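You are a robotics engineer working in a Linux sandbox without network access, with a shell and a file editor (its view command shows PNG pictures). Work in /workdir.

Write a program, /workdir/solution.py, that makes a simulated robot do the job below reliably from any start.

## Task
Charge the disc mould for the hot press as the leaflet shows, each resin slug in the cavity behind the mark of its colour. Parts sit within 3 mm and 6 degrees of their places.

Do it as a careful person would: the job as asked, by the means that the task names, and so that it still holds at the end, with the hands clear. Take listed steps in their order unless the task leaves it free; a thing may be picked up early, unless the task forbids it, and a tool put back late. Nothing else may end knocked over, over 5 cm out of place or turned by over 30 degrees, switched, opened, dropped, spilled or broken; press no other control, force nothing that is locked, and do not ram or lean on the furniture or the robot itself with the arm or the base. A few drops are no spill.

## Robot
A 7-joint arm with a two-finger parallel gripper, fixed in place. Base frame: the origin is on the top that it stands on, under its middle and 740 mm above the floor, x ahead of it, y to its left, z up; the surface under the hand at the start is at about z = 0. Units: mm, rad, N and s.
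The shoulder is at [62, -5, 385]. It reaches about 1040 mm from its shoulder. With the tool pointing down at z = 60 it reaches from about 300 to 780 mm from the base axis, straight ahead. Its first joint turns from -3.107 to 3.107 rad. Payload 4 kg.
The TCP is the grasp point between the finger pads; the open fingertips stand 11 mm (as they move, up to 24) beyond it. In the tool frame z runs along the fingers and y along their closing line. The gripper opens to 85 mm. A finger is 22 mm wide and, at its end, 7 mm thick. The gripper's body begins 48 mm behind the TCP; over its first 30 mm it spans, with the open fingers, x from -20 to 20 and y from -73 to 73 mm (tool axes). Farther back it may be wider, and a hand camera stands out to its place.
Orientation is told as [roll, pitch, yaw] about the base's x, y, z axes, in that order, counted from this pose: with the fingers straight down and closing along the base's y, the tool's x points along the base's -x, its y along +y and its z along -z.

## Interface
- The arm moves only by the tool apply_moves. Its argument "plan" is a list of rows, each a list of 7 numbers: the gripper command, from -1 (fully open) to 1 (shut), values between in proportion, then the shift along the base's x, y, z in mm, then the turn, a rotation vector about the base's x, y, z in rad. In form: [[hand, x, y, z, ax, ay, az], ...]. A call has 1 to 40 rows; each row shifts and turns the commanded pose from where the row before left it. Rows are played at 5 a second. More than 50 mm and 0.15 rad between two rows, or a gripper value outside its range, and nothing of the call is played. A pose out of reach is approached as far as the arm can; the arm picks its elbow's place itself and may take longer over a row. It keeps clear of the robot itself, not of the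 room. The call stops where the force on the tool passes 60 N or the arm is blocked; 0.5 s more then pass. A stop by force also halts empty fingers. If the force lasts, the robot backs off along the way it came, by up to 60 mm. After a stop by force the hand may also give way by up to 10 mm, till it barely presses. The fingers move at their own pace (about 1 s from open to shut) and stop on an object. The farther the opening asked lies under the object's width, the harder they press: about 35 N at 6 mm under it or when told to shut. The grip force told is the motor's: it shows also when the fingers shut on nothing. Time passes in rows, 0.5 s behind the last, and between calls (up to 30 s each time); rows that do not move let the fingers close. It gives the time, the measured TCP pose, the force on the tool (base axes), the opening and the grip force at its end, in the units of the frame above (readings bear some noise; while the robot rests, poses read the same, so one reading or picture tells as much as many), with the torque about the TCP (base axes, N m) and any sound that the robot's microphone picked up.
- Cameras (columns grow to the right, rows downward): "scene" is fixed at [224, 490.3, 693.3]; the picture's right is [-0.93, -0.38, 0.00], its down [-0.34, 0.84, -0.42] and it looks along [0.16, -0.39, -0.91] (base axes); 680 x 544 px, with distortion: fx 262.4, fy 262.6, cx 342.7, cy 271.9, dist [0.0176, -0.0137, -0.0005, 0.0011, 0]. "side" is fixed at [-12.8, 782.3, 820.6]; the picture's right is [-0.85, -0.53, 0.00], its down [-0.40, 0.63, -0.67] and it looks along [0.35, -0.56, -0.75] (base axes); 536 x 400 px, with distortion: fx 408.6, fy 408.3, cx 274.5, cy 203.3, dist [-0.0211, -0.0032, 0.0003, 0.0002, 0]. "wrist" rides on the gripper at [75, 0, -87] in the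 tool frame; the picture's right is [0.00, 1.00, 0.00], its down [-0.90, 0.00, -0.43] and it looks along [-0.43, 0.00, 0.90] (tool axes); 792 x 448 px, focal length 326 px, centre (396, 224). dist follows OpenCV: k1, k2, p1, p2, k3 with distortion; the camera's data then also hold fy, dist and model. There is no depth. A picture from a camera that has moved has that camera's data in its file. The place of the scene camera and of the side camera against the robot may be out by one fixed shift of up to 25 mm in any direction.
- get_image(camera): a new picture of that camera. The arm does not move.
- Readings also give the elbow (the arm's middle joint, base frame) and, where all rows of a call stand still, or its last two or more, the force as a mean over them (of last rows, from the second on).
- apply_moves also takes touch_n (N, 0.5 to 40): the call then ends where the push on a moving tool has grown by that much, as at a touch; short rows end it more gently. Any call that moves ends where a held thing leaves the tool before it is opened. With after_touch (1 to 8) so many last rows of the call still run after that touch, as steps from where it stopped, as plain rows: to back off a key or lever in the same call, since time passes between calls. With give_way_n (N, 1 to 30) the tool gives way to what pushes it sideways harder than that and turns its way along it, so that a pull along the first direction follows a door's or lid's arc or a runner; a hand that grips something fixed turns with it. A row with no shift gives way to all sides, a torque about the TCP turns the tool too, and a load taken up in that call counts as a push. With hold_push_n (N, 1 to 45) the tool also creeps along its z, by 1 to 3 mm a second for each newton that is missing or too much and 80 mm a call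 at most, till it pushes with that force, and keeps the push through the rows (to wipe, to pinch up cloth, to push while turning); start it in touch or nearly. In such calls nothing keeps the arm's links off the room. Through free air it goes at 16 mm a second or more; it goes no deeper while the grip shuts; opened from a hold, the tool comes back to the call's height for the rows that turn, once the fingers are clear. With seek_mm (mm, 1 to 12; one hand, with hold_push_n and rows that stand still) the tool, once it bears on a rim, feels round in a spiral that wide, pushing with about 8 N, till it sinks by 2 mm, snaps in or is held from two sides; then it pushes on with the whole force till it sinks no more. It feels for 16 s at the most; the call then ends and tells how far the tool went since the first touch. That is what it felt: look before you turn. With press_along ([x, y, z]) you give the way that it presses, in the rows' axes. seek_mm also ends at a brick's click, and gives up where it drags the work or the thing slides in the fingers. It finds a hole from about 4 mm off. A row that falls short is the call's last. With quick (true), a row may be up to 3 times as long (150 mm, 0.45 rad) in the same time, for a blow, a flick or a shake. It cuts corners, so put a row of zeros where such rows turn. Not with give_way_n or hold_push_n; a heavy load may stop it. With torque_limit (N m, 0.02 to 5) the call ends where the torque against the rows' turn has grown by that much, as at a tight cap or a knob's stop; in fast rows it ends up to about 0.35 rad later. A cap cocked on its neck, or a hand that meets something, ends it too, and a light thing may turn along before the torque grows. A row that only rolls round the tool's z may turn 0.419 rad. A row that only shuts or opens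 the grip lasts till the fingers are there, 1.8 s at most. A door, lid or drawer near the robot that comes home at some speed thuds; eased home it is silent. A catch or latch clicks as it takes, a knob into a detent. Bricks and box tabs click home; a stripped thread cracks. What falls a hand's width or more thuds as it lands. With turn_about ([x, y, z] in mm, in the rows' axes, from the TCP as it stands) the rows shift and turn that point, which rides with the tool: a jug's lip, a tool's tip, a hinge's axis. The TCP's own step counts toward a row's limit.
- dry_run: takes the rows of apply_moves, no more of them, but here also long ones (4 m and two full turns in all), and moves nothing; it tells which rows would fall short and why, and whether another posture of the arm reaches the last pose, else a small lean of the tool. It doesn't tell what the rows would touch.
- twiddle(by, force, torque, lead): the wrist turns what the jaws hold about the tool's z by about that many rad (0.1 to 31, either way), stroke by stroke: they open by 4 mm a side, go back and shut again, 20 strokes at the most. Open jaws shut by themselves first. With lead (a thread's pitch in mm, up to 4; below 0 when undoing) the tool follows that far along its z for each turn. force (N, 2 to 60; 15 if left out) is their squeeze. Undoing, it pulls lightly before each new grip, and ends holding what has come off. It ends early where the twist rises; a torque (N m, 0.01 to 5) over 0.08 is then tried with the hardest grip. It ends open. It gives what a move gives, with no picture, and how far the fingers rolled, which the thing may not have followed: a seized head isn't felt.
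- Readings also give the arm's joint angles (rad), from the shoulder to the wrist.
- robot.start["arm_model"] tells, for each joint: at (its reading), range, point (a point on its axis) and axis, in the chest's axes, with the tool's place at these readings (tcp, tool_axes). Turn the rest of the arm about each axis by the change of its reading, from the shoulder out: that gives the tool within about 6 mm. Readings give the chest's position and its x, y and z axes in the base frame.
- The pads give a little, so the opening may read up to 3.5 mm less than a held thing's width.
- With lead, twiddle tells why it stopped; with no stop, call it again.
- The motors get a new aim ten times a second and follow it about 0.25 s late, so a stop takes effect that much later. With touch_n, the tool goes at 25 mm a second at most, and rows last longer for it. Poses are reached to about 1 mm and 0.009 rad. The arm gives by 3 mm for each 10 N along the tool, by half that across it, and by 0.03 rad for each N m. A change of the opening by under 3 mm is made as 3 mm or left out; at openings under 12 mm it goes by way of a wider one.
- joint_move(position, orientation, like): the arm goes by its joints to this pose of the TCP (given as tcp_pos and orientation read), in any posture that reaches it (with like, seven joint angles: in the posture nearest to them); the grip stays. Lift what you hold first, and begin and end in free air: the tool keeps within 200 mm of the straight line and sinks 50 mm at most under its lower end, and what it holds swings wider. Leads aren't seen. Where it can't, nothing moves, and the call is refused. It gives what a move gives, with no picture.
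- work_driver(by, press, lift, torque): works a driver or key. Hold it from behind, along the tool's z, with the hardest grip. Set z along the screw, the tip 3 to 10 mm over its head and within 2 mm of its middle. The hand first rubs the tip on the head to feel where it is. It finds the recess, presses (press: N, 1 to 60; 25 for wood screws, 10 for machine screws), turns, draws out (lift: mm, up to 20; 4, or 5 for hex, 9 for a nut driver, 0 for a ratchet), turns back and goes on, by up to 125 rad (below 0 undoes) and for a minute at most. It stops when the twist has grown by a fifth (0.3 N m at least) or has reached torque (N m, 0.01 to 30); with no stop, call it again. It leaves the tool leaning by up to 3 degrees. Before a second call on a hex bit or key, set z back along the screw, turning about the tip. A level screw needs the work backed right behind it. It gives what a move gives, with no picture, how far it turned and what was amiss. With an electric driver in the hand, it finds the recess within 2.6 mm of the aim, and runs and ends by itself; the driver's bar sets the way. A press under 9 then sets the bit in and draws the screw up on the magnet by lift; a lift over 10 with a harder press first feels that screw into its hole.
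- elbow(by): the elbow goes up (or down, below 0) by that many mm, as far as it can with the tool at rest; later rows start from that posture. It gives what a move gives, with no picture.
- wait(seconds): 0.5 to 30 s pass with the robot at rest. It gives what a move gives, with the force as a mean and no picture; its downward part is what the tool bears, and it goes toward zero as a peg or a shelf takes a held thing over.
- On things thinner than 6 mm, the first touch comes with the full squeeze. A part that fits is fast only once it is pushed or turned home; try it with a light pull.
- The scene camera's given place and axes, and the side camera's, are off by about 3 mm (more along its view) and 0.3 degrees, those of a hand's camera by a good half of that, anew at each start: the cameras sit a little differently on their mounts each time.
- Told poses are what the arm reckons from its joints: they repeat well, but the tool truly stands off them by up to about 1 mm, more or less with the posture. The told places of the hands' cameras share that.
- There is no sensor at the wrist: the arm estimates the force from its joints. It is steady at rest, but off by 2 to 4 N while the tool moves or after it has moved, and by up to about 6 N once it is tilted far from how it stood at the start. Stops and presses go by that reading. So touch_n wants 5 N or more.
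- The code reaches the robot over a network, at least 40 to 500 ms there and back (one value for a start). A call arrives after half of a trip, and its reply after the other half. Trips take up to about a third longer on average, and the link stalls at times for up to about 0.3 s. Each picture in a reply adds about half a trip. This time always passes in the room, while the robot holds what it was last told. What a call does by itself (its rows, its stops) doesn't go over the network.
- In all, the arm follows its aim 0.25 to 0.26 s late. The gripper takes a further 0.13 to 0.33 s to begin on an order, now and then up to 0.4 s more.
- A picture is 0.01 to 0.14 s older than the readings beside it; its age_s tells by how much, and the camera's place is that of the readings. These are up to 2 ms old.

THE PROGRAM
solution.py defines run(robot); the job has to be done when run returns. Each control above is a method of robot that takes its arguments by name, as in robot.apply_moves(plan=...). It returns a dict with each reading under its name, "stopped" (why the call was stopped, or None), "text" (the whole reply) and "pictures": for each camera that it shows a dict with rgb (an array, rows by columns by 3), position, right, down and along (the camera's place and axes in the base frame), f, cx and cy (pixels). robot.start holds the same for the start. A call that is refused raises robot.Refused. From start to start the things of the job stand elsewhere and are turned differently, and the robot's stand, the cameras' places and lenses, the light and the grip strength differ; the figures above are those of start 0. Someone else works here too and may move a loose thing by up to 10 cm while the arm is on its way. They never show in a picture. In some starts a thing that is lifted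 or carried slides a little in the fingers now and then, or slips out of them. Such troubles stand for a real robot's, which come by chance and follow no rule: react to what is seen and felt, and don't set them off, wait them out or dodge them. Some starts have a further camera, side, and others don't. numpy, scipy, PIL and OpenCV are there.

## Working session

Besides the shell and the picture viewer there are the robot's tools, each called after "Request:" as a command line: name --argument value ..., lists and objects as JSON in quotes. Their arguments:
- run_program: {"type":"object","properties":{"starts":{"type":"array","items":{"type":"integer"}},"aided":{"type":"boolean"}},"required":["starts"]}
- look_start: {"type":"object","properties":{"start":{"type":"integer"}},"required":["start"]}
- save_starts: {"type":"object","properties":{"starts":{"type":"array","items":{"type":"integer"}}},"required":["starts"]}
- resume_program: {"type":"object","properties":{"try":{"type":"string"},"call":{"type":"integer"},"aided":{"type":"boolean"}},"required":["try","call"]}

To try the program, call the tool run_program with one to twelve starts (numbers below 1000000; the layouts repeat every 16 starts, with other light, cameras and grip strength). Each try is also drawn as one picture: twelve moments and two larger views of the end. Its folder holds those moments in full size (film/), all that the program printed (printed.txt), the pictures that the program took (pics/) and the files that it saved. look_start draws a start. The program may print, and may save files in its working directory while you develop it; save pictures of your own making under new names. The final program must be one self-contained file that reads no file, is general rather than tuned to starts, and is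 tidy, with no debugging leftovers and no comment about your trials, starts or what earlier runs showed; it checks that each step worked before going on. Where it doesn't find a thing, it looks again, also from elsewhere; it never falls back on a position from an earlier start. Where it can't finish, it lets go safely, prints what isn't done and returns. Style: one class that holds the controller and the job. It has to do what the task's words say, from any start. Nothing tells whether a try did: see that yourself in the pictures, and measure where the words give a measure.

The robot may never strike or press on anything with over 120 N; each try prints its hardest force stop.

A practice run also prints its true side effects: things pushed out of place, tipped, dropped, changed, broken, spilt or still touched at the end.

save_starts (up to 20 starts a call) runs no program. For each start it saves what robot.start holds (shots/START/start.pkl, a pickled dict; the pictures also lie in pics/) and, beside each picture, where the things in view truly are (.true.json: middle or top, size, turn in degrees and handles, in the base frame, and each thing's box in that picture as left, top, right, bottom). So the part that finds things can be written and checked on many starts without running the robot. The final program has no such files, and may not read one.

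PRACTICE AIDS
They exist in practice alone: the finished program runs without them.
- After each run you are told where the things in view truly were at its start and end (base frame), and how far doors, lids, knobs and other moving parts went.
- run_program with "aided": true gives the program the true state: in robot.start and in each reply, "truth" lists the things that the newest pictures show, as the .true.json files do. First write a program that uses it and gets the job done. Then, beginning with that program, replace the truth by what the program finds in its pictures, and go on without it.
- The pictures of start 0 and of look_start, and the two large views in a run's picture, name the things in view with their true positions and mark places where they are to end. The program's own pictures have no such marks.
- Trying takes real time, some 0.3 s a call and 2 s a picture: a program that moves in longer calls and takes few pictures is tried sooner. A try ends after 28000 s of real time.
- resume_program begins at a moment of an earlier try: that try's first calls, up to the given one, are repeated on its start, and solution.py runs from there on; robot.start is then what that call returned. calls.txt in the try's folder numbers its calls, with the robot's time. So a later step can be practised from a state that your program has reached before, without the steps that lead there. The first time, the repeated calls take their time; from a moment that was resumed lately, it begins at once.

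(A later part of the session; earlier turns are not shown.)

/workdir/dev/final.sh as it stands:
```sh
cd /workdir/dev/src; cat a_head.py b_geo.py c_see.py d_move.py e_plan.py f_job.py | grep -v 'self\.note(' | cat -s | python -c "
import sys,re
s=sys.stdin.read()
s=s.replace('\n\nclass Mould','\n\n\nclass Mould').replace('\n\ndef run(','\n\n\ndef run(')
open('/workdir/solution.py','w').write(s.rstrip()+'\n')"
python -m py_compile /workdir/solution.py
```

```bash
cd /workdir && sh dev/final.sh && wc -l solution.py && python3 -c "import ast;ast.parse(open('solution.py').read());print('ok')" && grep -n -i "debug\|_FAKE\|open(\|pickle\|truth" solution.py | head; md5sum solution.py
```

```text
1566 solution.py
ok
07e64163142a418ac447eb072ee21ec4  solution.py
```

Request:
run_program --starts '[136,137,138,139,140,141,142,143,144,145,146,147]' --aided false

```text
start 136: the program ran to its end; ended at 704 s after 495 calls; force stops 0; side effects: none; picture: runs/033_start136/film.png
truly, at the start (base frame, mm): mould bolster middle [280.0, 200.0, 46.0], turned -90.0 degrees; brass liner plate middle [186.0, -70.0, 21.0], turned -96.0 degrees; cavity block middle [272.0, -79.0, 33.0], turned -96.0 degrees; pressure plate middle [359.0, -88.0, 25.0], turned -96.0 degrees; yellow resin slug middle [259.0, 447.0, 16.0], turned -90.0 degrees; mould punch middle [354.0, 630.0, 15.0], turned 36.0 degrees; black resin slug middle [260.0, 630.0, 8.0], turned 151.0 degrees; mould punch middle [331.0, 513.0, 23.0], turned -90.0 degrees; green resin slug middle [259.0, 381.0, 16.0], turned -90.0 degrees; mould punch middle [331.0, 447.0, 23.0], turned -90.0 degrees; blue resin slug middle [249.0, 505.0, 16.0], turned -123.0 degrees; mould punch middle [511.0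, 512.0, 15.0], turned 19.0 degrees; disc mould leaflet middle [526.0, 165.0, 133.0], turned -91.0 degrees; plate board middle [272.0, -79.0, 10.0], turned -96.0 degrees
truly, at the end (base frame, mm): mould bolster middle [280.0, 200.0, 46.0], turned -90.0 degrees; brass liner plate middle [280.0, 201.0, 20.0], turned 90.0 degrees; cavity block middle [280.0, 200.0, 34.0], turned 90.0 degrees; pressure plate middle [280.0, 201.0, 72.0], turned 90.0 degrees; yellow resin slug middle [280.0, 260.0, 29.0], turned -70.0 degrees; mould punch middle [279.0, 180.0, 52.0], turned 45.0 degrees; black resin slug middle [279.0, 220.0, 29.0], turned 106.0 degrees; mould punch middle [280.0, 219.0, 52.0], turned -79.0 degrees; green resin slug middle [279.0, 179.0, 29.0], turned -112.0 degrees; mould punch middle [280.0, 260.0, 52.0], turned -74.0 degrees; blue resin slug middle [280.0, 141.0, 29.0], turned -118.0 degrees; mould punch middle [280.0, 140.0, 52.0], turned 53.0 degrees; disc mould leaflet middle [526.0, 165.0, 133.0], turned -91.0 degrees; plate board middle [272.0, -79.0, 10.0], turned -96.0 degrees; charge board middle [295.0, 480.0, 4.0], turned -90.0 degrees
The mould is charged.

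start 137: the program ran to its end; ended at 797 s after 451 calls; force stops 0; side effects: none; picture: runs/033_start137/film.png
truly, at the start (base frame, mm): mould bolster middle [280.0, 100.0, 46.0], turned -90.0 degrees; brass liner plate middle [185.0, -210.0, 21.0], turned -89.0 degrees; cavity block middle [272.0, -208.0, 33.0], turned -89.0 degrees; pressure plate middle [358.0, -206.0, 25.0], turned -89.0 degrees; yellow resin slug middle [259.0, 347.0, 16.0], turned -90.0 degrees; mould punch middle [331.0, 479.0, 23.0], turned -90.0 degrees; black resin slug middle [264.0, 516.0, 14.0], turned -113.0 degrees; mould punch middle [331.0, 413.0, 23.0], turned -90.0 degrees; green resin slug middle [259.0, 281.0, 16.0], turned -90.0 degrees; mould punch middle [331.0, 347.0, 23.0], turned -90.0 degrees; blue resin slug middle [259.0, 413.0, 16.0], turned -90.0 degrees; mould punch middle [453.0, 363.0, 15.0], turned 5.0 degrees; disc mould leaflet middle [508.0, 76.0, 133.0], turned -89.0 degrees
truly, at the end (base frame, mm): mould bolster middle [280.0, 100.0, 46.0], turned -90.0 degrees; brass liner plate middle [280.0, 100.0, 20.0], turned 90.0 degrees; cavity block middle [280.0, 100.0, 34.0], turned 90.0 degrees; pressure plate middle [280.0, 99.0, 72.0], turned 90.0 degrees; yellow resin slug middle [280.0, 161.0, 29.0], turned -64.0 degrees; mould punch middle [280.0, 80.0, 52.0], turned -75.0 degrees; black resin slug middle [280.0, 120.0, 29.0], turned -62.0 degrees; mould punch middle [280.0, 160.0, 52.0], turned -81.0 degrees; green resin slug middle [280.0, 80.0, 29.0], turned -111.0 degrees; mould punch middle [280.0, 120.0, 52.0], turned -68.0 degrees; blue resin slug middle [280.0, 40.0, 29.0], turned -104.0 degrees; mould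 punch middle [279.0, 41.0, 52.0], turned 29.0 degrees; disc mould leaflet middle [508.0, 76.0, 133.0], turned -89.0 degrees; plate board middle [272.0, -208.0, 10.0], turned -89.0 degrees; charge board middle [295.0, 380.0, 4.0], turned -90.0 degrees
The mould is charged.

start 138: the program ran to its end; ended at 839 s after 629 calls; force stops 0; side effects: none; picture: runs/033_start138/film.png
truly, at the start (base frame, mm): mould bolster middle [280.0, 200.0, 46.0], turned -90.0 degrees; brass liner plate middle [200.0, -62.0, 21.0], turned -88.0 degrees; cavity block middle [287.0, -58.0, 33.0], turned -88.0 degrees; pressure plate middle [374.0, -55.0, 25.0], turned -88.0 degrees; yellow resin slug middle [259.0, 447.0, 16.0], turned -90.0 degrees; mould punch middle [365.0, 629.0, 15.0], turned -126.0 degrees; black resin slug middle [261.0, 618.0, 13.0], turned 127.0 degrees; mould punch middle [352.0, 500.0, 23.0], turned -146.0 degrees; green resin slug middle [259.0, 381.0, 16.0], turned -90.0 degrees; mould punch middle [331.0, 447.0, 23.0], turned -90.0 degrees; blue resin slug middle [261.0, 526.0, 16.0], turned 77.0 degrees; mould punch middle [331.0, 381.0, 23.0], turned -90.0 degrees; disc mould leaflet middle [531.0, 180.0, 133.0], turned -91.0 degrees; plate board middle [287.0, -58.0, 10.0], turned -88.0 degrees
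truly, at the end (base frame, mm): mould bolster middle [280.0, 200.0, 46.0], turned -90.0 degrees; brass liner plate middle [280.0, 201.0, 20.0], turned 90.0 degrees; cavity block middle [280.0, 201.0, 34.0], turned 90.0 degrees; pressure plate middle [280.0, 201.0, 72.0], turned 90.0 degrees; yellow resin slug middle [280.0, 261.0, 29.0], turned -65.0 degrees; mould punch middle [280.0, 141.0, 52.0], turned -44.0 degrees; black resin slug middle [280.0, 220.0, 29.0], turned 90.0 degrees; mould punch middle [280.0, 181.0, 52.0], turned -131.0 degrees; green resin slug middle [280.0, 181.0, 29.0], turned -111.0 degrees; mould punch middle [280.0, 261.0, 52.0], turned -61.0 degrees; blue resin slug middle [280.0, 141.0, 29.0], turned 98.0 degrees; mould punch middle [280.0, 220.0, 52.0], turned -77.0 degrees; disc mould leaflet middle [531.0, 180.0, 133.0], turned -91.0 degrees; plate board middle [287.0, -58.0, 10.0], turned -88.0 degrees; charge board middle [295.0, 480.0, 4.0], turned -90.0 degrees
The slug is not in the fingers; looking for it again.
The slug is not in the fingers; looking for it again.
The punch is not in the fingers; looking for it again.
The punch is not in the fingers; looking for it again.
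The mould is charged.

start 139: the program ran to its end; ended at 690 s after 439 calls; force stops 0; side effects: none; picture: runs/033_start139/film.png
truly, at the start (base frame, mm): mould bolster middle [330.0, 50.0, 46.0], turned -90.0 degrees; brass liner plate middle [232.0, -227.0, 21.0], turned -80.0 degrees; cavity block middle [318.0, -212.0, 33.0], turned -80.0 degrees; pressure plate middle [404.0, -197.0, 25.0], turned -80.0 degrees; yellow resin slug middle [309.0, 297.0, 16.0], turned -90.0 degrees; mould punch middle [406.0, 446.0, 23.0], turned 144.0 degrees; black resin slug middle [307.0, 456.0, 16.0], turned 129.0 degrees; mould punch middle [381.0, 363.0, 23.0], turned -90.0 degrees; green resin slug middle [309.0, 231.0, 16.0], turned -90.0 degrees; mould punch middle [381.0, 297.0, 23.0], turned -90.0 degrees; blue resin slug middle [317.0, 385.0, 16.0], turned -160.0 degrees; mould punch middle [208.0, 399.0, 15.0], turned -142.0 degrees; disc mould leaflet middle [582.0, -3.0, 133.0], turned -91.0 degrees; plate board middle [318.0, -212.0, 10.0], turned -80.0 degrees
truly, at the end (base frame, mm): mould bolster middle [330.0, 50.0, 46.0], turned -90.0 degrees; brass liner plate middle [330.0, 50.0, 20.0], turned 90.0 degrees; cavity block middle [330.0, 50.0, 34.0], turned 90.0 degrees; pressure plate middle [330.0, 50.0, 72.0], turned 90.0 degrees; yellow resin slug middle [331.0, 110.0, 29.0], turned -37.0 degrees; mould punch middle [330.0, 30.0, 52.0], turned 153.0 degrees; black resin slug middle [330.0, 70.0, 29.0], turned 84.0 degrees; mould punch middle [330.0, 109.0, 52.0], turned -72.0 degrees; green resin slug middle [331.0, 30.0, 29.0], turned -132.0 degrees; mould punch middle [331.0, 69.0, 52.0], turned -64.0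 degrees; blue resin slug middle [331.0, -11.0, 29.0], turned 54.0 degrees; mould punch middle [330.0, -11.0, 52.0], turned 66.0 degrees; disc mould leaflet middle [582.0, -3.0, 133.0], turned -91.0 degrees; plate board middle [318.0, -212.0, 10.0], turned -80.0 degrees; charge board middle [345.0, 330.0, 4.0], turned -90.0 degrees
The mould is charged.

start 140: the program ran to its end; ended at 638 s after 434 calls; force stops 0; side effects: none; picture: runs/033_start140/film.png
truly, at the start (base frame, mm): mould bolster middle [280.0, 100.0, 46.0], turned -90.0 degrees; brass liner plate middle [171.0, -174.0, 21.0], turned -83.0 degrees; cavity block middle [258.0, -164.0, 33.0], turned -83.0 degrees; pressure plate middle [344.0, -153.0, 25.0], turned -83.0 degrees; yellow resin slug middle [259.0, 347.0, 16.0], turned -90.0 degrees; mould punch middle [320.0, 506.0, 23.0], turned 67.0 degrees; black resin slug middle [259.0, 479.0, 16.0], turned -90.0 degrees; mould punch middle [349.0, 408.0, 23.0], turned 86.0 degrees; green resin slug middle [259.0, 281.0, 16.0], turned -90.0 degrees; mould punch middle [331.0, 347.0, 23.0], turned -90.0 degrees; blue resin slug middle [259.0, 413.0, 16.0], turned -90.0 degrees; mould punch middle [261.0, 569.0, 15.0], turned -71.0 degrees; disc mould leaflet middle [527.0, 136.0, 133.0], turned -91.0 degrees; charge board middle [295.0, 380.0, 4.0], turned -90.0 degrees
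truly, at the end (base frame, mm): mould bolster middle [280.0, 100.0, 46.0], turned -90.0 degrees; brass liner plate middle [280.0, 100.0, 20.0], turned 90.0 degrees; cavity block middle [280.0, 100.0, 34.0], turned 90.0 degrees; pressure plate middle [280.0, 100.0, 72.0], turned 90.0 degrees; yellow resin slug middle [280.0, 160.0, 29.0], turned -56.0 degrees; mould punch middle [279.0, 80.0, 52.0], turned 59.0 degrees; black resin slug middle [280.0, 119.0, 29.0], turned -112.0 degrees; mould punch middle [279.0, 119.0, 52.0], turned 96.0 degrees; green resin slug middle [280.0, 81.0, 29.0], turned -136.0 degrees; mould punch middle [280.0, 160.0, 52.0], turned -57.0 degrees; blue resin slug middle [280.0, 40.0, 29.0], turned -94.0 degrees; mould punch middle [279.0, 39.0, 52.0], turned -105.0 degrees; disc mould leaflet middle [527.0, 136.0, 133.0], turned -91.0 degrees; plate board middle [258.0, -164.0, 10.0], turned -83.0 degrees; charge board middle [295.0, 380.0, 4.0], turned -90.0 degrees
The mould is charged.

start 141: the program ran to its end; ended at 846 s after 486 calls; force stops 0; side effects: none; picture: runs/033_start141/film.png
truly, at the start (base frame, mm): mould bolster middle [330.0, 200.0, 46.0], turned -90.0 degrees; brass liner plate middle [241.0, -90.0, 21.0], turned -89.0 degrees; cavity block middle [328.0, -88.0, 33.0], turned -89.0 degrees; pressure plate middle [415.0, -86.0, 25.0], turned -89.0 degrees; yellow resin slug middle [309.0, 447.0, 16.0], turned -90.0 degrees; mould punch middle [406.0, 626.0, 19.0], turned 10.0 degrees; black resin slug middle [309.0, 579.0, 16.0], turned -90.0 degrees; mould punch middle [381.0, 513.0, 23.0], turned -90.0 degrees; green resin slug middle [309.0, 381.0, 16.0], turned -90.0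 degrees; mould punch middle [381.0, 447.0, 23.0], turned -90.0 degrees; blue resin slug middle [309.0, 513.0, 16.0], turned -90.0 degrees; mould punch middle [202.0, 494.0, 15.0], turned 170.0 degrees; charge board middle [345.0, 480.0, 4.0], turned -90.0 degrees
truly, at the end (base frame, mm): mould bolster middle [330.0, 200.0, 46.0], turned -90.0 degrees; brass liner plate middle [330.0, 200.0, 20.0], turned 90.0 degrees; cavity block middle [330.0, 201.0, 34.0], turned 90.0 degrees; pressure plate middle [330.0, 201.0, 72.0], turned 90.0 degrees; yellow resin slug middle [330.0, 261.0, 29.0], turned -65.0 degrees; mould punch middle [330.0, 181.0, 52.0], turned 34.0 degrees; black resin slug middle [330.0, 221.0, 29.0], turned -100.0 degrees; mould punch middle [330.0, 261.0, 52.0], turned -75.0 degrees; green resin slug middle [329.0, 180.0, 29.0], turned -112.0 degrees; mould punch middle [330.0, 221.0, 52.0], turned -80.0 degrees; blue resin slug middle [330.0, 141.0, 29.0], turned -77.0 degrees; mould punch middle [330.0, 141.0, 52.0], turned 164.0 degrees; disc mould leaflet middle [573.0, 211.0, 133.0], turned -91.0 degrees; plate board middle [328.0, -88.0, 10.0], turned -89.0 degrees; charge board middle [345.0, 480.0, 4.0], turned -90.0 degrees
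The mould is charged.

start 142: the program ran to its end; ended at 606 s after 443 calls; force stops 0; side effects: none; picture: runs/033_start142/film.png
truly, at the start (base frame, mm): mould bolster middle [330.0, 200.0, 46.0], turned -90.0 degrees; brass liner plate middle [239.0, -119.0, 21.0], turned -95.0 degrees; cavity block middle [326.0, -126.0, 33.0], turned -95.0 degrees; pressure plate middle [413.0, -133.0, 25.0], turned -95.0 degrees; yellow resin slug middle [309.0, 447.0, 16.0], turned -90.0 degrees; mould punch middle [396.0, 598.0, 23.0], turned 166.0 degrees; black resin slug middle [312.0, 604.0, 16.0], turned -154.0 degrees; mould punch middle [381.0, 513.0, 23.0], turned -90.0 degrees; green resin slug middle [309.0, 381.0, 16.0], turned -90.0 degrees; mould punch middle [381.0, 447.0, 23.0], turned -90.0 degrees; blue resin slug middle [309.0, 513.0, 16.0], turned -90.0 degrees; mould punch middle [381.0, 381.0, 23.0], turned -90.0 degrees; disc mould leaflet middle [577.0, 161.0, 133.0], turned -91.0 degrees; plate board middle [326.0, -126.0, 10.0], turned -95.0 degrees
truly, at the end (base frame, mm): mould bolster middle [330.0, 200.0, 46.0], turned -90.0 degrees; brass liner plate middle [330.0, 200.0, 20.0], turned 90.0 degrees; cavity block middle [330.0, 200.0, 34.0], turned 90.0 degrees; pressure plate middle [330.0, 201.0, 72.0], turned 90.0 degrees; yellow resin slug middle [330.0, 260.0, 29.0], turned -63.0 degrees; mould punch middle [331.0, 141.0, 52.0], turned -175.0 degrees; black resin slug middle [330.0, 220.0, 29.0], turned -173.0 degrees; mould punch middle [330.0, 260.0, 52.0], turned -61.0 degrees; green resin slug middle [330.0, 180.0, 29.0], turned -115.0 degrees; mould punch middle [330.0, 180.0, 52.0],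 turned -78.0 degrees; blue resin slug middle [330.0, 141.0, 29.0], turned -49.0 degrees; mould punch middle [330.0, 220.0, 52.0], turned -75.0 degrees; disc mould leaflet middle [577.0, 161.0, 133.0], turned -91.0 degrees; plate board middle [326.0, -126.0, 10.0], turned -95.0 degrees; charge board middle [345.0, 480.0, 4.0], turned -90.0 degrees
The mould is charged.

start 143: the program ran to its end; ended at 647 s after 434 calls; force stops 0; side effects: none; picture: runs/033_start143/film.png
truly, at the start (base frame, mm): mould bolster middle [330.0, 250.0, 46.0], turned -90.0 degrees; brass liner plate middle [228.0, 1.0, 21.0], turned -100.0 degrees; cavity block middle [314.0, -14.0, 33.0], turned -100.0 degrees; pressure plate middle [400.0, -29.0, 25.0], turned -100.0 degrees; yellow resin slug middle [309.0, 497.0, 16.0], turned -90.0 degrees; mould punch middle [394.0, 640.0, 23.0], turned -128.0 degrees; black resin slug middle [309.0, 629.0, 16.0], turned -90.0 degrees; mould punch middle [381.0, 563.0, 23.0], turned -90.0 degrees; green resin slug middle [309.0, 431.0, 16.0], turned -90.0 degrees; mould punch middle [381.0, 497.0, 23.0], turned -90.0 degrees; blue resin slug middle [309.0, 563.0, 16.0], turned -90.0 degrees; mould punch middle [381.0, 431.0, 23.0], turned -90.0 degrees; disc mould leaflet middle [564.0, 268.0, 133.0], turned -89.0 degrees; plate board middle [314.0, -14.0, 10.0], turned -100.0 degrees
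truly, at the end (base frame, mm): mould bolster middle [330.0, 250.0, 46.0], turned -90.0 degrees; brass liner plate middle [330.0, 250.0, 20.0], turned -90.0 degrees; cavity block middle [330.0, 250.0, 34.0], turned -90.0 degrees; pressure plate middle [329.0, 250.0, 72.0], turned -90.0 degrees; yellow resin slug middle [330.0, 310.0, 29.0], turned -64.0 degrees; mould punch middle [330.0, 189.0, 52.0], turned -120.0 degrees; black resin slug middle [331.0, 269.0, 29.0], turned -109.0 degrees; mould punch middle [329.0, 270.0, 52.0], turned -82.0 degrees; green resin slug middle [330.0, 229.0, 29.0], turned -109.0 degrees; mould punch middle [330.0, 309.0, 52.0], turned -62.0 degrees; blue resin slug middle [330.0, 190.0, 29.0], turned -68.0 degrees; mould punch middle [329.0, 230.0, 52.0], turned -80.0 degrees; disc mould leaflet middle [564.0, 268.0, 133.0], turned -89.0 degrees; plate board middle [314.0, -14.0, 10.0], turned -100.0 degrees; charge board middle [345.0, 530.0, 4.0], turned -90.0 degrees
The mould is charged.

start 144: the program ran to its end; ended at 800 s after 581 calls; force stops 0; side effects: none; picture: runs/033_start144/film.png
truly, at the start (base frame, mm): mould bolster middle [330.0, 200.0, 46.0], turned -90.0 degrees; brass liner plate middle [220.0, -98.0, 21.0], turned -76.0 degrees; cavity block middle [304.0, -76.0, 33.0], turned -76.0 degrees; pressure plate middle [388.0, -54.0, 25.0], turned -76.0 degrees; yellow resin slug middle [309.0, 447.0, 16.0], turned -90.0 degrees; mould punch middle [394.0, 639.0, 16.0], turned -27.0 degrees; black resin slug middle [309.0, 579.0, 16.0], turned -90.0 degrees; mould punch middle [381.0, 513.0, 23.0], turned -90.0 degrees; green resin slug middle [309.0, 381.0, 16.0], turned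 -90.0 degrees; mould punch middle [381.0, 447.0, 23.0], turned -90.0 degrees; blue resin slug middle [322.0, 528.0, 16.0], turned 129.0 degrees; mould punch middle [381.0, 381.0, 23.0], turned -90.0 degrees; charge board middle [345.0, 480.0, 4.0], turned -90.0 degrees
truly, at the end (base frame, mm): mould bolster middle [330.0, 200.0, 46.0], turned -90.0 degrees; brass liner plate middle [330.0, 200.0, 20.0], turned 90.0 degrees; cavity block middle [330.0, 200.0, 34.0], turned 90.0 degrees; pressure plate middle [330.0, 201.0, 72.0], turned 90.0 degrees; yellow resin slug middle [330.0, 261.0, 29.0], turned -45.0 degrees; mould punch middle [330.0, 141.0, 52.0], turned -91.0 degrees; black resin slug middle [330.0, 220.0, 29.0], turned -119.0 degrees; mould punch middle [330.0, 260.0, 52.0], turned -60.0 degrees; green resin slug middle [330.0, 181.0, 29.0], turned -139.0 degrees; mould punch middle [330.0, 220.0, 52.0], turned -70.0 degrees; blue resin slug middle [329.0, 141.0, 29.0], turned 139.0 degrees; mould punch middle [330.0, 180.0, 52.0], turned -70.0 degrees; disc mould leaflet middle [563.0, 186.0, 133.0], turned -90.0 degrees; plate board middle [304.0, -76.0, 10.0], turned -76.0 degrees; charge board middle [345.0, 480.0, 4.0], turned -90.0 degrees
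The slug is not in the fingers; looking for it again.
The slug is not in the fingers; looking for it again.
The mould is charged.

start 145: the program ran to its end; ended at 762 s after 567 calls; force stops 0; side effects: none; picture: runs/033_start145/film.png
truly, at the start (base frame, mm): mould bolster middle [280.0, 200.0, 46.0], turned -90.0 degrees; brass liner plate middle [185.0, -68.0, 21.0], turned -98.0 degrees; cavity block middle [271.0, -80.0, 33.0], turned -98.0 degrees; pressure plate middle [357.0, -92.0, 25.0], turned -98.0 degrees; yellow resin slug middle [259.0, 447.0, 16.0], turned -90.0 degrees; mould punch middle [359.0, 629.0, 16.0], turned -4.0 degrees; black resin slug middle [267.0, 609.0, 16.0], turned -112.0 degrees; mould punch middle [331.0, 513.0, 23.0], turned -90.0 degrees; green resin slug middle [259.0, 381.0, 16.0], turned -90.0 degrees; mould punch middle [331.0, 447.0, 23.0], turned -90.0 degrees; blue resin slug middle [259.0, 513.0, 16.0], turned -90.0 degrees; mould punch middle [480.0, 501.0, 15.0], turned 23.0 degrees; disc mould leaflet middle [530.0, 231.0, 133.0], turned -91.0 degrees; plate board middle [271.0, -80.0, 10.0], turned -98.0 degrees
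truly, at the end (base frame, mm): mould bolster middle [280.0, 200.0, 46.0], turned -90.0 degrees; brass liner plate middle [280.0, 200.0, 20.0], turned 90.0 degrees; cavity block middle [280.0, 200.0, 34.0], turned 90.0 degrees; pressure plate middle [280.0, 200.0, 72.0], turned 90.0 degrees; yellow resin slug middle [281.0, 260.0, 29.0], turned -85.0 degrees; mould punch middle [281.0, 141.0, 52.0], turned -45.0 degrees; black resin slug middle [281.0, 221.0, 29.0], turned -158.0 degrees; mould punch middle [280.0, 220.0, 52.0], turned -68.0 degrees; green resin slug middle [280.0, 181.0, 29.0], turned -113.0 degrees; mould punch middle [280.0, 260.0, 52.0], turned -65.0 degrees; blue resin slug middle [280.0, 141.0, 29.0], turned -101.0 degrees; mould punch middle [280.0, 181.0, 52.0], turned 39.0 degrees; disc mould leaflet middle [530.0, 231.0, 133.0], turned -91.0 degrees; plate board middle [271.0, -80.0, 10.0], turned -98.0 degrees; charge board middle [295.0, 480.0, 4.0], turned -90.0 degrees
The punch is not in the fingers; looking for it again.
The mould is charged.

start 146: the program ran to its end; ended at 771 s after 477 calls; force stops 0; side effects: none; picture: runs/033_start146/film.png
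truly, at the start (base frame, mm): mould bolster middle [330.0, 200.0, 46.0], turned -90.0 degrees; brass liner plate middle [208.0, -93.0, 21.0], turned -84.0 degrees; cavity block middle [295.0, -84.0, 33.0], turned -84.0 degrees; pressure plate middle [381.0, -75.0, 25.0], turned -84.0 degrees; yellow resin slug middle [309.0, 447.0, 16.0], turned -90.0 degrees; mould punch middle [370.0, 624.0, 19.0], turned -84.0 degrees; black resin slug middle [309.0, 579.0, 16.0], turned -90.0 degrees; mould punch middle [381.0, 513.0, 23.0], turned -90.0 degrees; green resin slug middle [309.0, 381.0, 16.0], turned -90.0 degrees; mould punch middle [381.0, 447.0, 23.0], turned -90.0 degrees; blue resin slug middle [296.0, 511.0, 16.0], turned -76.0 degrees; mould punch middle [504.0, 675.0, 15.0], turned 67.0 degrees; charge board middle [345.0, 480.0, 4.0], turned -90.0 degrees; disc mould leaflet middle [556.0, 176.0, 133.0], turned -93.0 degrees
truly, at the end (base frame, mm): mould bolster middle [330.0, 200.0, 46.0], turned -90.0 degrees; brass liner plate middle [330.0, 200.0, 20.0], turned 90.0 degrees; cavity block middle [330.0, 200.0, 34.0], turned 90.0 degrees; pressure plate middle [330.0, 201.0, 72.0], turned 90.0 degrees; yellow resin slug middle [330.0, 261.0, 29.0], turned -70.0 degrees; mould punch middle [330.0, 140.0, 52.0], turned -72.0 degrees; black resin slug middle [330.0, 220.0, 29.0], turned -112.0 degrees; mould punch middle [330.0, 220.0, 52.0], turned -75.0 degrees; green resin slug middle [330.0, 179.0, 29.0], turned -115.0 degrees; mould punch middle [330.0, 260.0, 52.0], turned -54.0 degrees; blue resin slug middle [330.0, 140.0, 29.0], turned -54.0 degrees; mould punch middle [330.0, 180.0, 52.0], turned 101.0 degrees; disc mould leaflet middle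 [556.0, 176.0, 133.0], turned -93.0 degrees; plate board middle [295.0, -84.0, 10.0], turned -84.0 degrees; charge board middle [345.0, 480.0, 4.0], turned -90.0 degrees
The mould is charged.

start 147: the program ran to its end; ended at 826 s after 513 calls; force stops 0; side effects: none; picture: runs/033_start147/film.png
truly, at the start (base frame, mm): mould bolster middle [330.0, 250.0, 46.0], turned -90.0 degrees; brass liner plate middle [228.0, -2.0, 21.0], turned -90.0 degrees; cavity block middle [315.0, -2.0, 33.0], turned -90.0 degrees; pressure plate middle [402.0, -2.0, 25.0], turned -90.0 degrees; yellow resin slug middle [309.0, 497.0, 16.0], turned -90.0 degrees; mould punch middle [410.0, 626.0, 23.0], turned 44.0 degrees; black resin slug middle [309.0, 629.0, 16.0], turned -90.0 degrees; mould punch middle [381.0, 563.0, 23.0], turned -90.0 degrees; green resin slug middle [309.0, 431.0, 16.0], turned -90.0 degrees; mould punch middle [381.0, 497.0, 23.0], turned -90.0 degrees; blue resin slug middle [324.0, 581.0, 16.0], turned 60.0 degrees; mould punch middle [234.0, 672.0, 15.0], turned -50.0 degrees; disc mould leaflet middle [570.0, 280.0, 133.0], turned -87.0 degrees; plate board middle [315.0, -2.0, 10.0], turned -90.0 degrees
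truly, at the end (base frame, mm): mould bolster middle [330.0, 250.0, 46.0], turned -90.0 degrees; brass liner plate middle [330.0, 250.0, 20.0], turned 90.0 degrees; cavity block middle [330.0, 250.0, 34.0], turned 90.0 degrees; pressure plate middle [330.0, 250.0, 72.0], turned 90.0 degrees; yellow resin slug middle [330.0, 310.0, 29.0], turned -80.0 degrees; mould punch middle [330.0, 231.0, 52.0], turned -94.0 degrees; black resin slug middle [329.0, 270.0, 29.0], turned -130.0 degrees; mould punch middle [330.0, 270.0, 52.0], turned -90.0 degrees; green resin slug middle [330.0, 231.0, 29.0], turned -111.0 degrees; mould punch middle [330.0, 310.0, 52.0], turned -71.0 degrees; blue resin slug middle [330.0, 191.0, 29.0], turned 75.0 degrees; mould punch middle [330.0, 191.0, 52.0], turned -43.0 degrees; disc mould leaflet middle [570.0, 280.0, 133.0], turned -87.0 degrees; plate board middle [315.0, -2.0, 10.0], turned -90.0 degrees; charge board middle [345.0, 530.0, 4.0], turned -90.0 degrees
The liner is not in the fingers; looking for it again.
The punch is not in the fingers; looking for it again.
The mould is charged.
```

View /workdir/runs/033_start138/film.png

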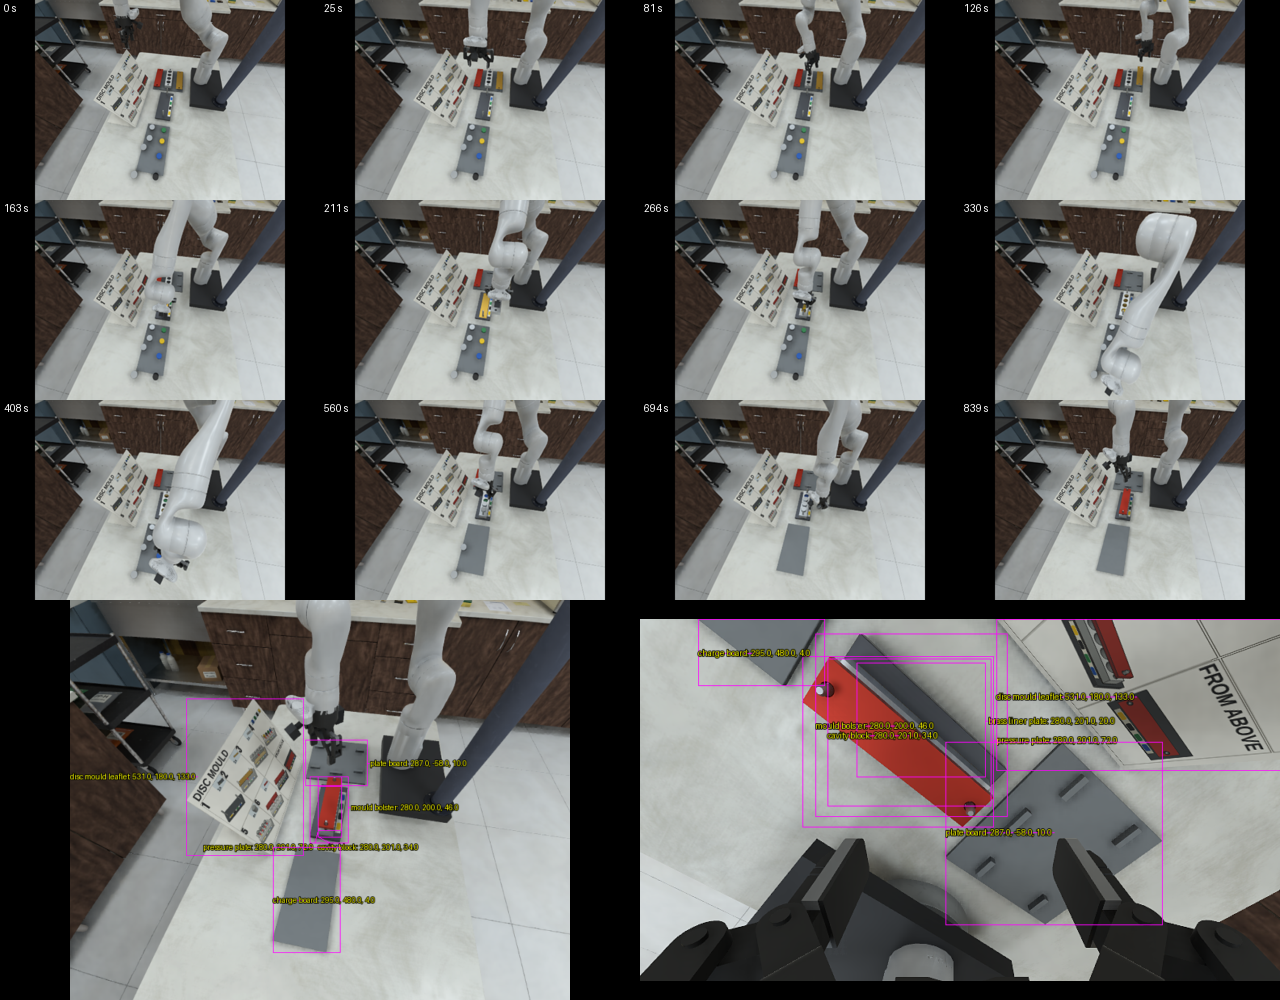

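View /workdir/runs/033_start143/film.png

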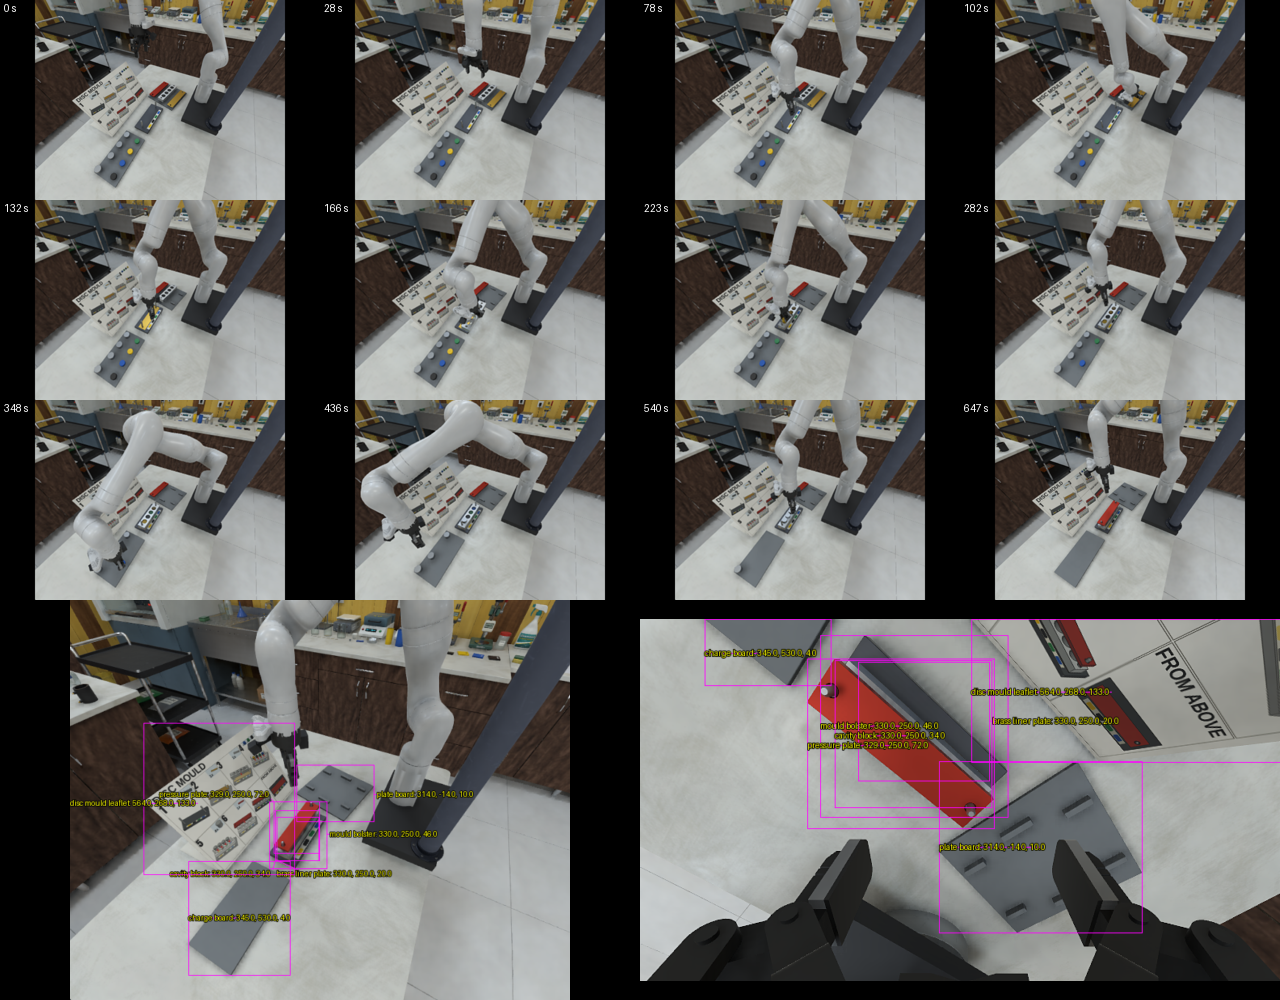

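View /workdir/runs/033_start147/film.png

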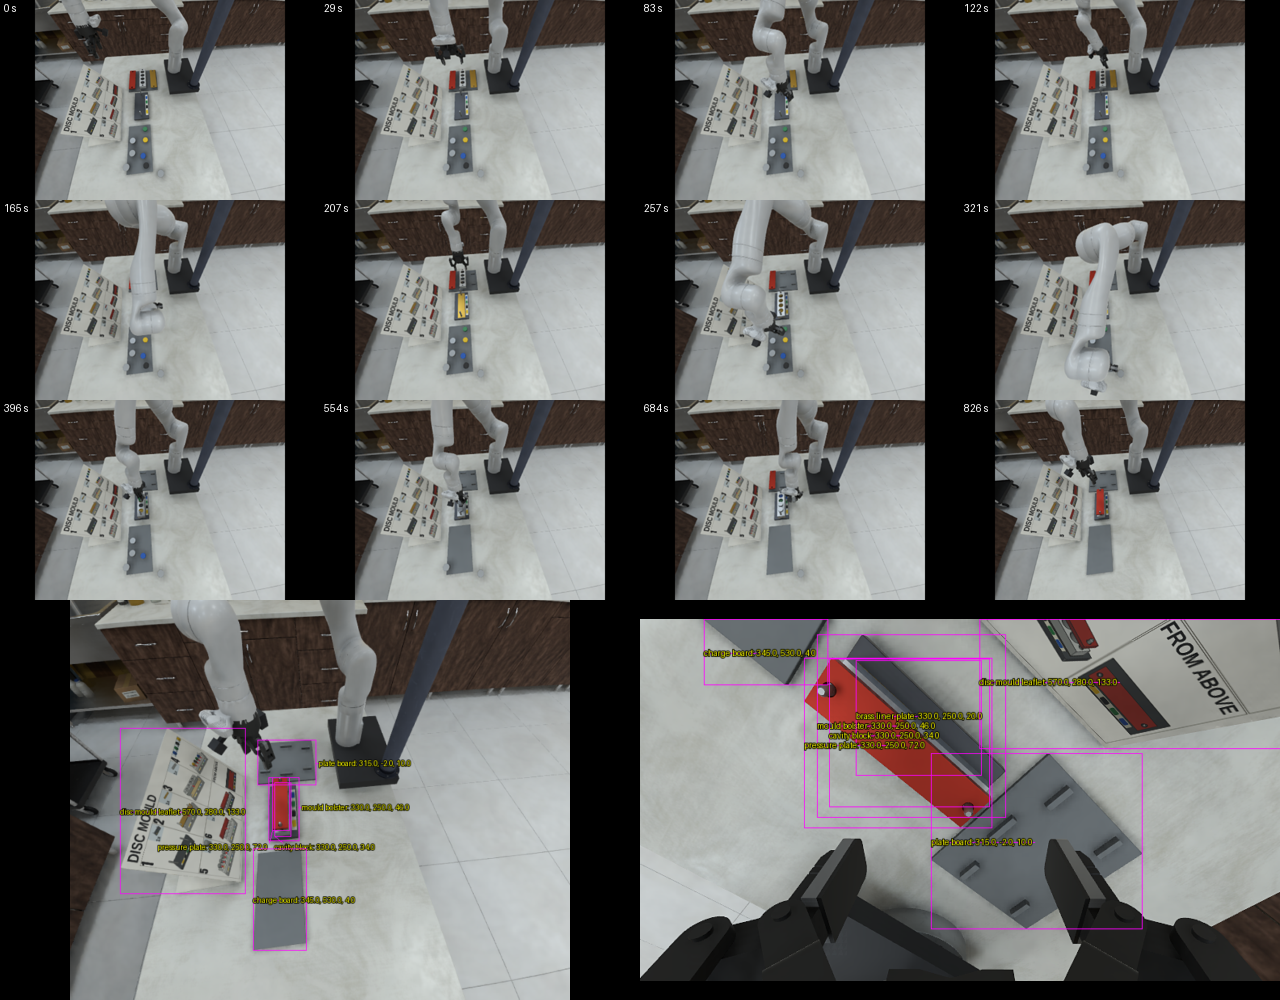

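```bash
cd /workdir && md5sum solution.py && ls runs/033_start147 && cat runs/033_start147/printed.txt && grep -n "not in the fingers" -B25 -A12 solution.py | head -120
```

```text
07e64163142a418ac447eb072ee21ec4  solution.py
calls.txt
film
film.png
pics
printed.txt
solution.py
The liner is not in the fingers; looking for it again.
The punch is not in the fingers; looking for it again.
The mould is charged.
1268-        if place is not None and part.pose is None and self.off_seat(part, place) < 35:
1269-            self.check_seat(part)
1270-            return False
1271-        if place is not None:
1272-            views = self.inspect(place, 130 + 25 * setbacks)
1273-            if part.kind in ROUND and part.pose is not None:
1274-                part.pose = None
1275-                self.adopt(self.identify(place, views), [part])
1276-            self.refresh(views, place)
1277-            if part.pose is not None:
1278-                return norm((part.pose[:3, 3] - place)[:2]) < 45
1279-        if part is self.block and self.on_edge.pose is not None:
1280-            return False
1281-        if part.tries:
1282-            self.check_seat(part)
1283-        if part.pose is None and part.fell_at is None and self.bolster.pose is not None:
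1284-            self.search(self.survey(40 * setbacks))
1285-        return False
1286-
1287-    # ------------------------------------------------------------------ handling
1288-
1289-    def holding(self):
1290-        """Whether the part is still between the fingers."""
1291-        part = self.held
1292-        if part and not -8 < self.reply["grip_width"] - self.width < 4:
1293:            print(f"The {part.kind} is not in the fingers; looking for it again.")
1294-            place, part.pose, self.held = part.pose[:3, 3], None, None
1295-            part.fell_at = place * (1, 1, 0) + (self.ground(place)[0] + part.top) * UP
1296-            self.open_to(self.width + 9)
1297-            self.rise(max(0, 130 - self.aim[2, 3]))
1298-        return self.held is not None
1299-
1300-    def pick(self, part, plan):
1301-        """Takes a part up, following it by sight till the fingers are nearly round it."""
1302-        pick, way, planned, views = plan.pick, self.retreat(plan.pick), part.pose, []
1303-        self.command = 1 - (WIDTH[part.kind] + 16) / 42.5
1304-        if not self.travel(self.moved(pick, HOVER * way)):
1305-            return False
```

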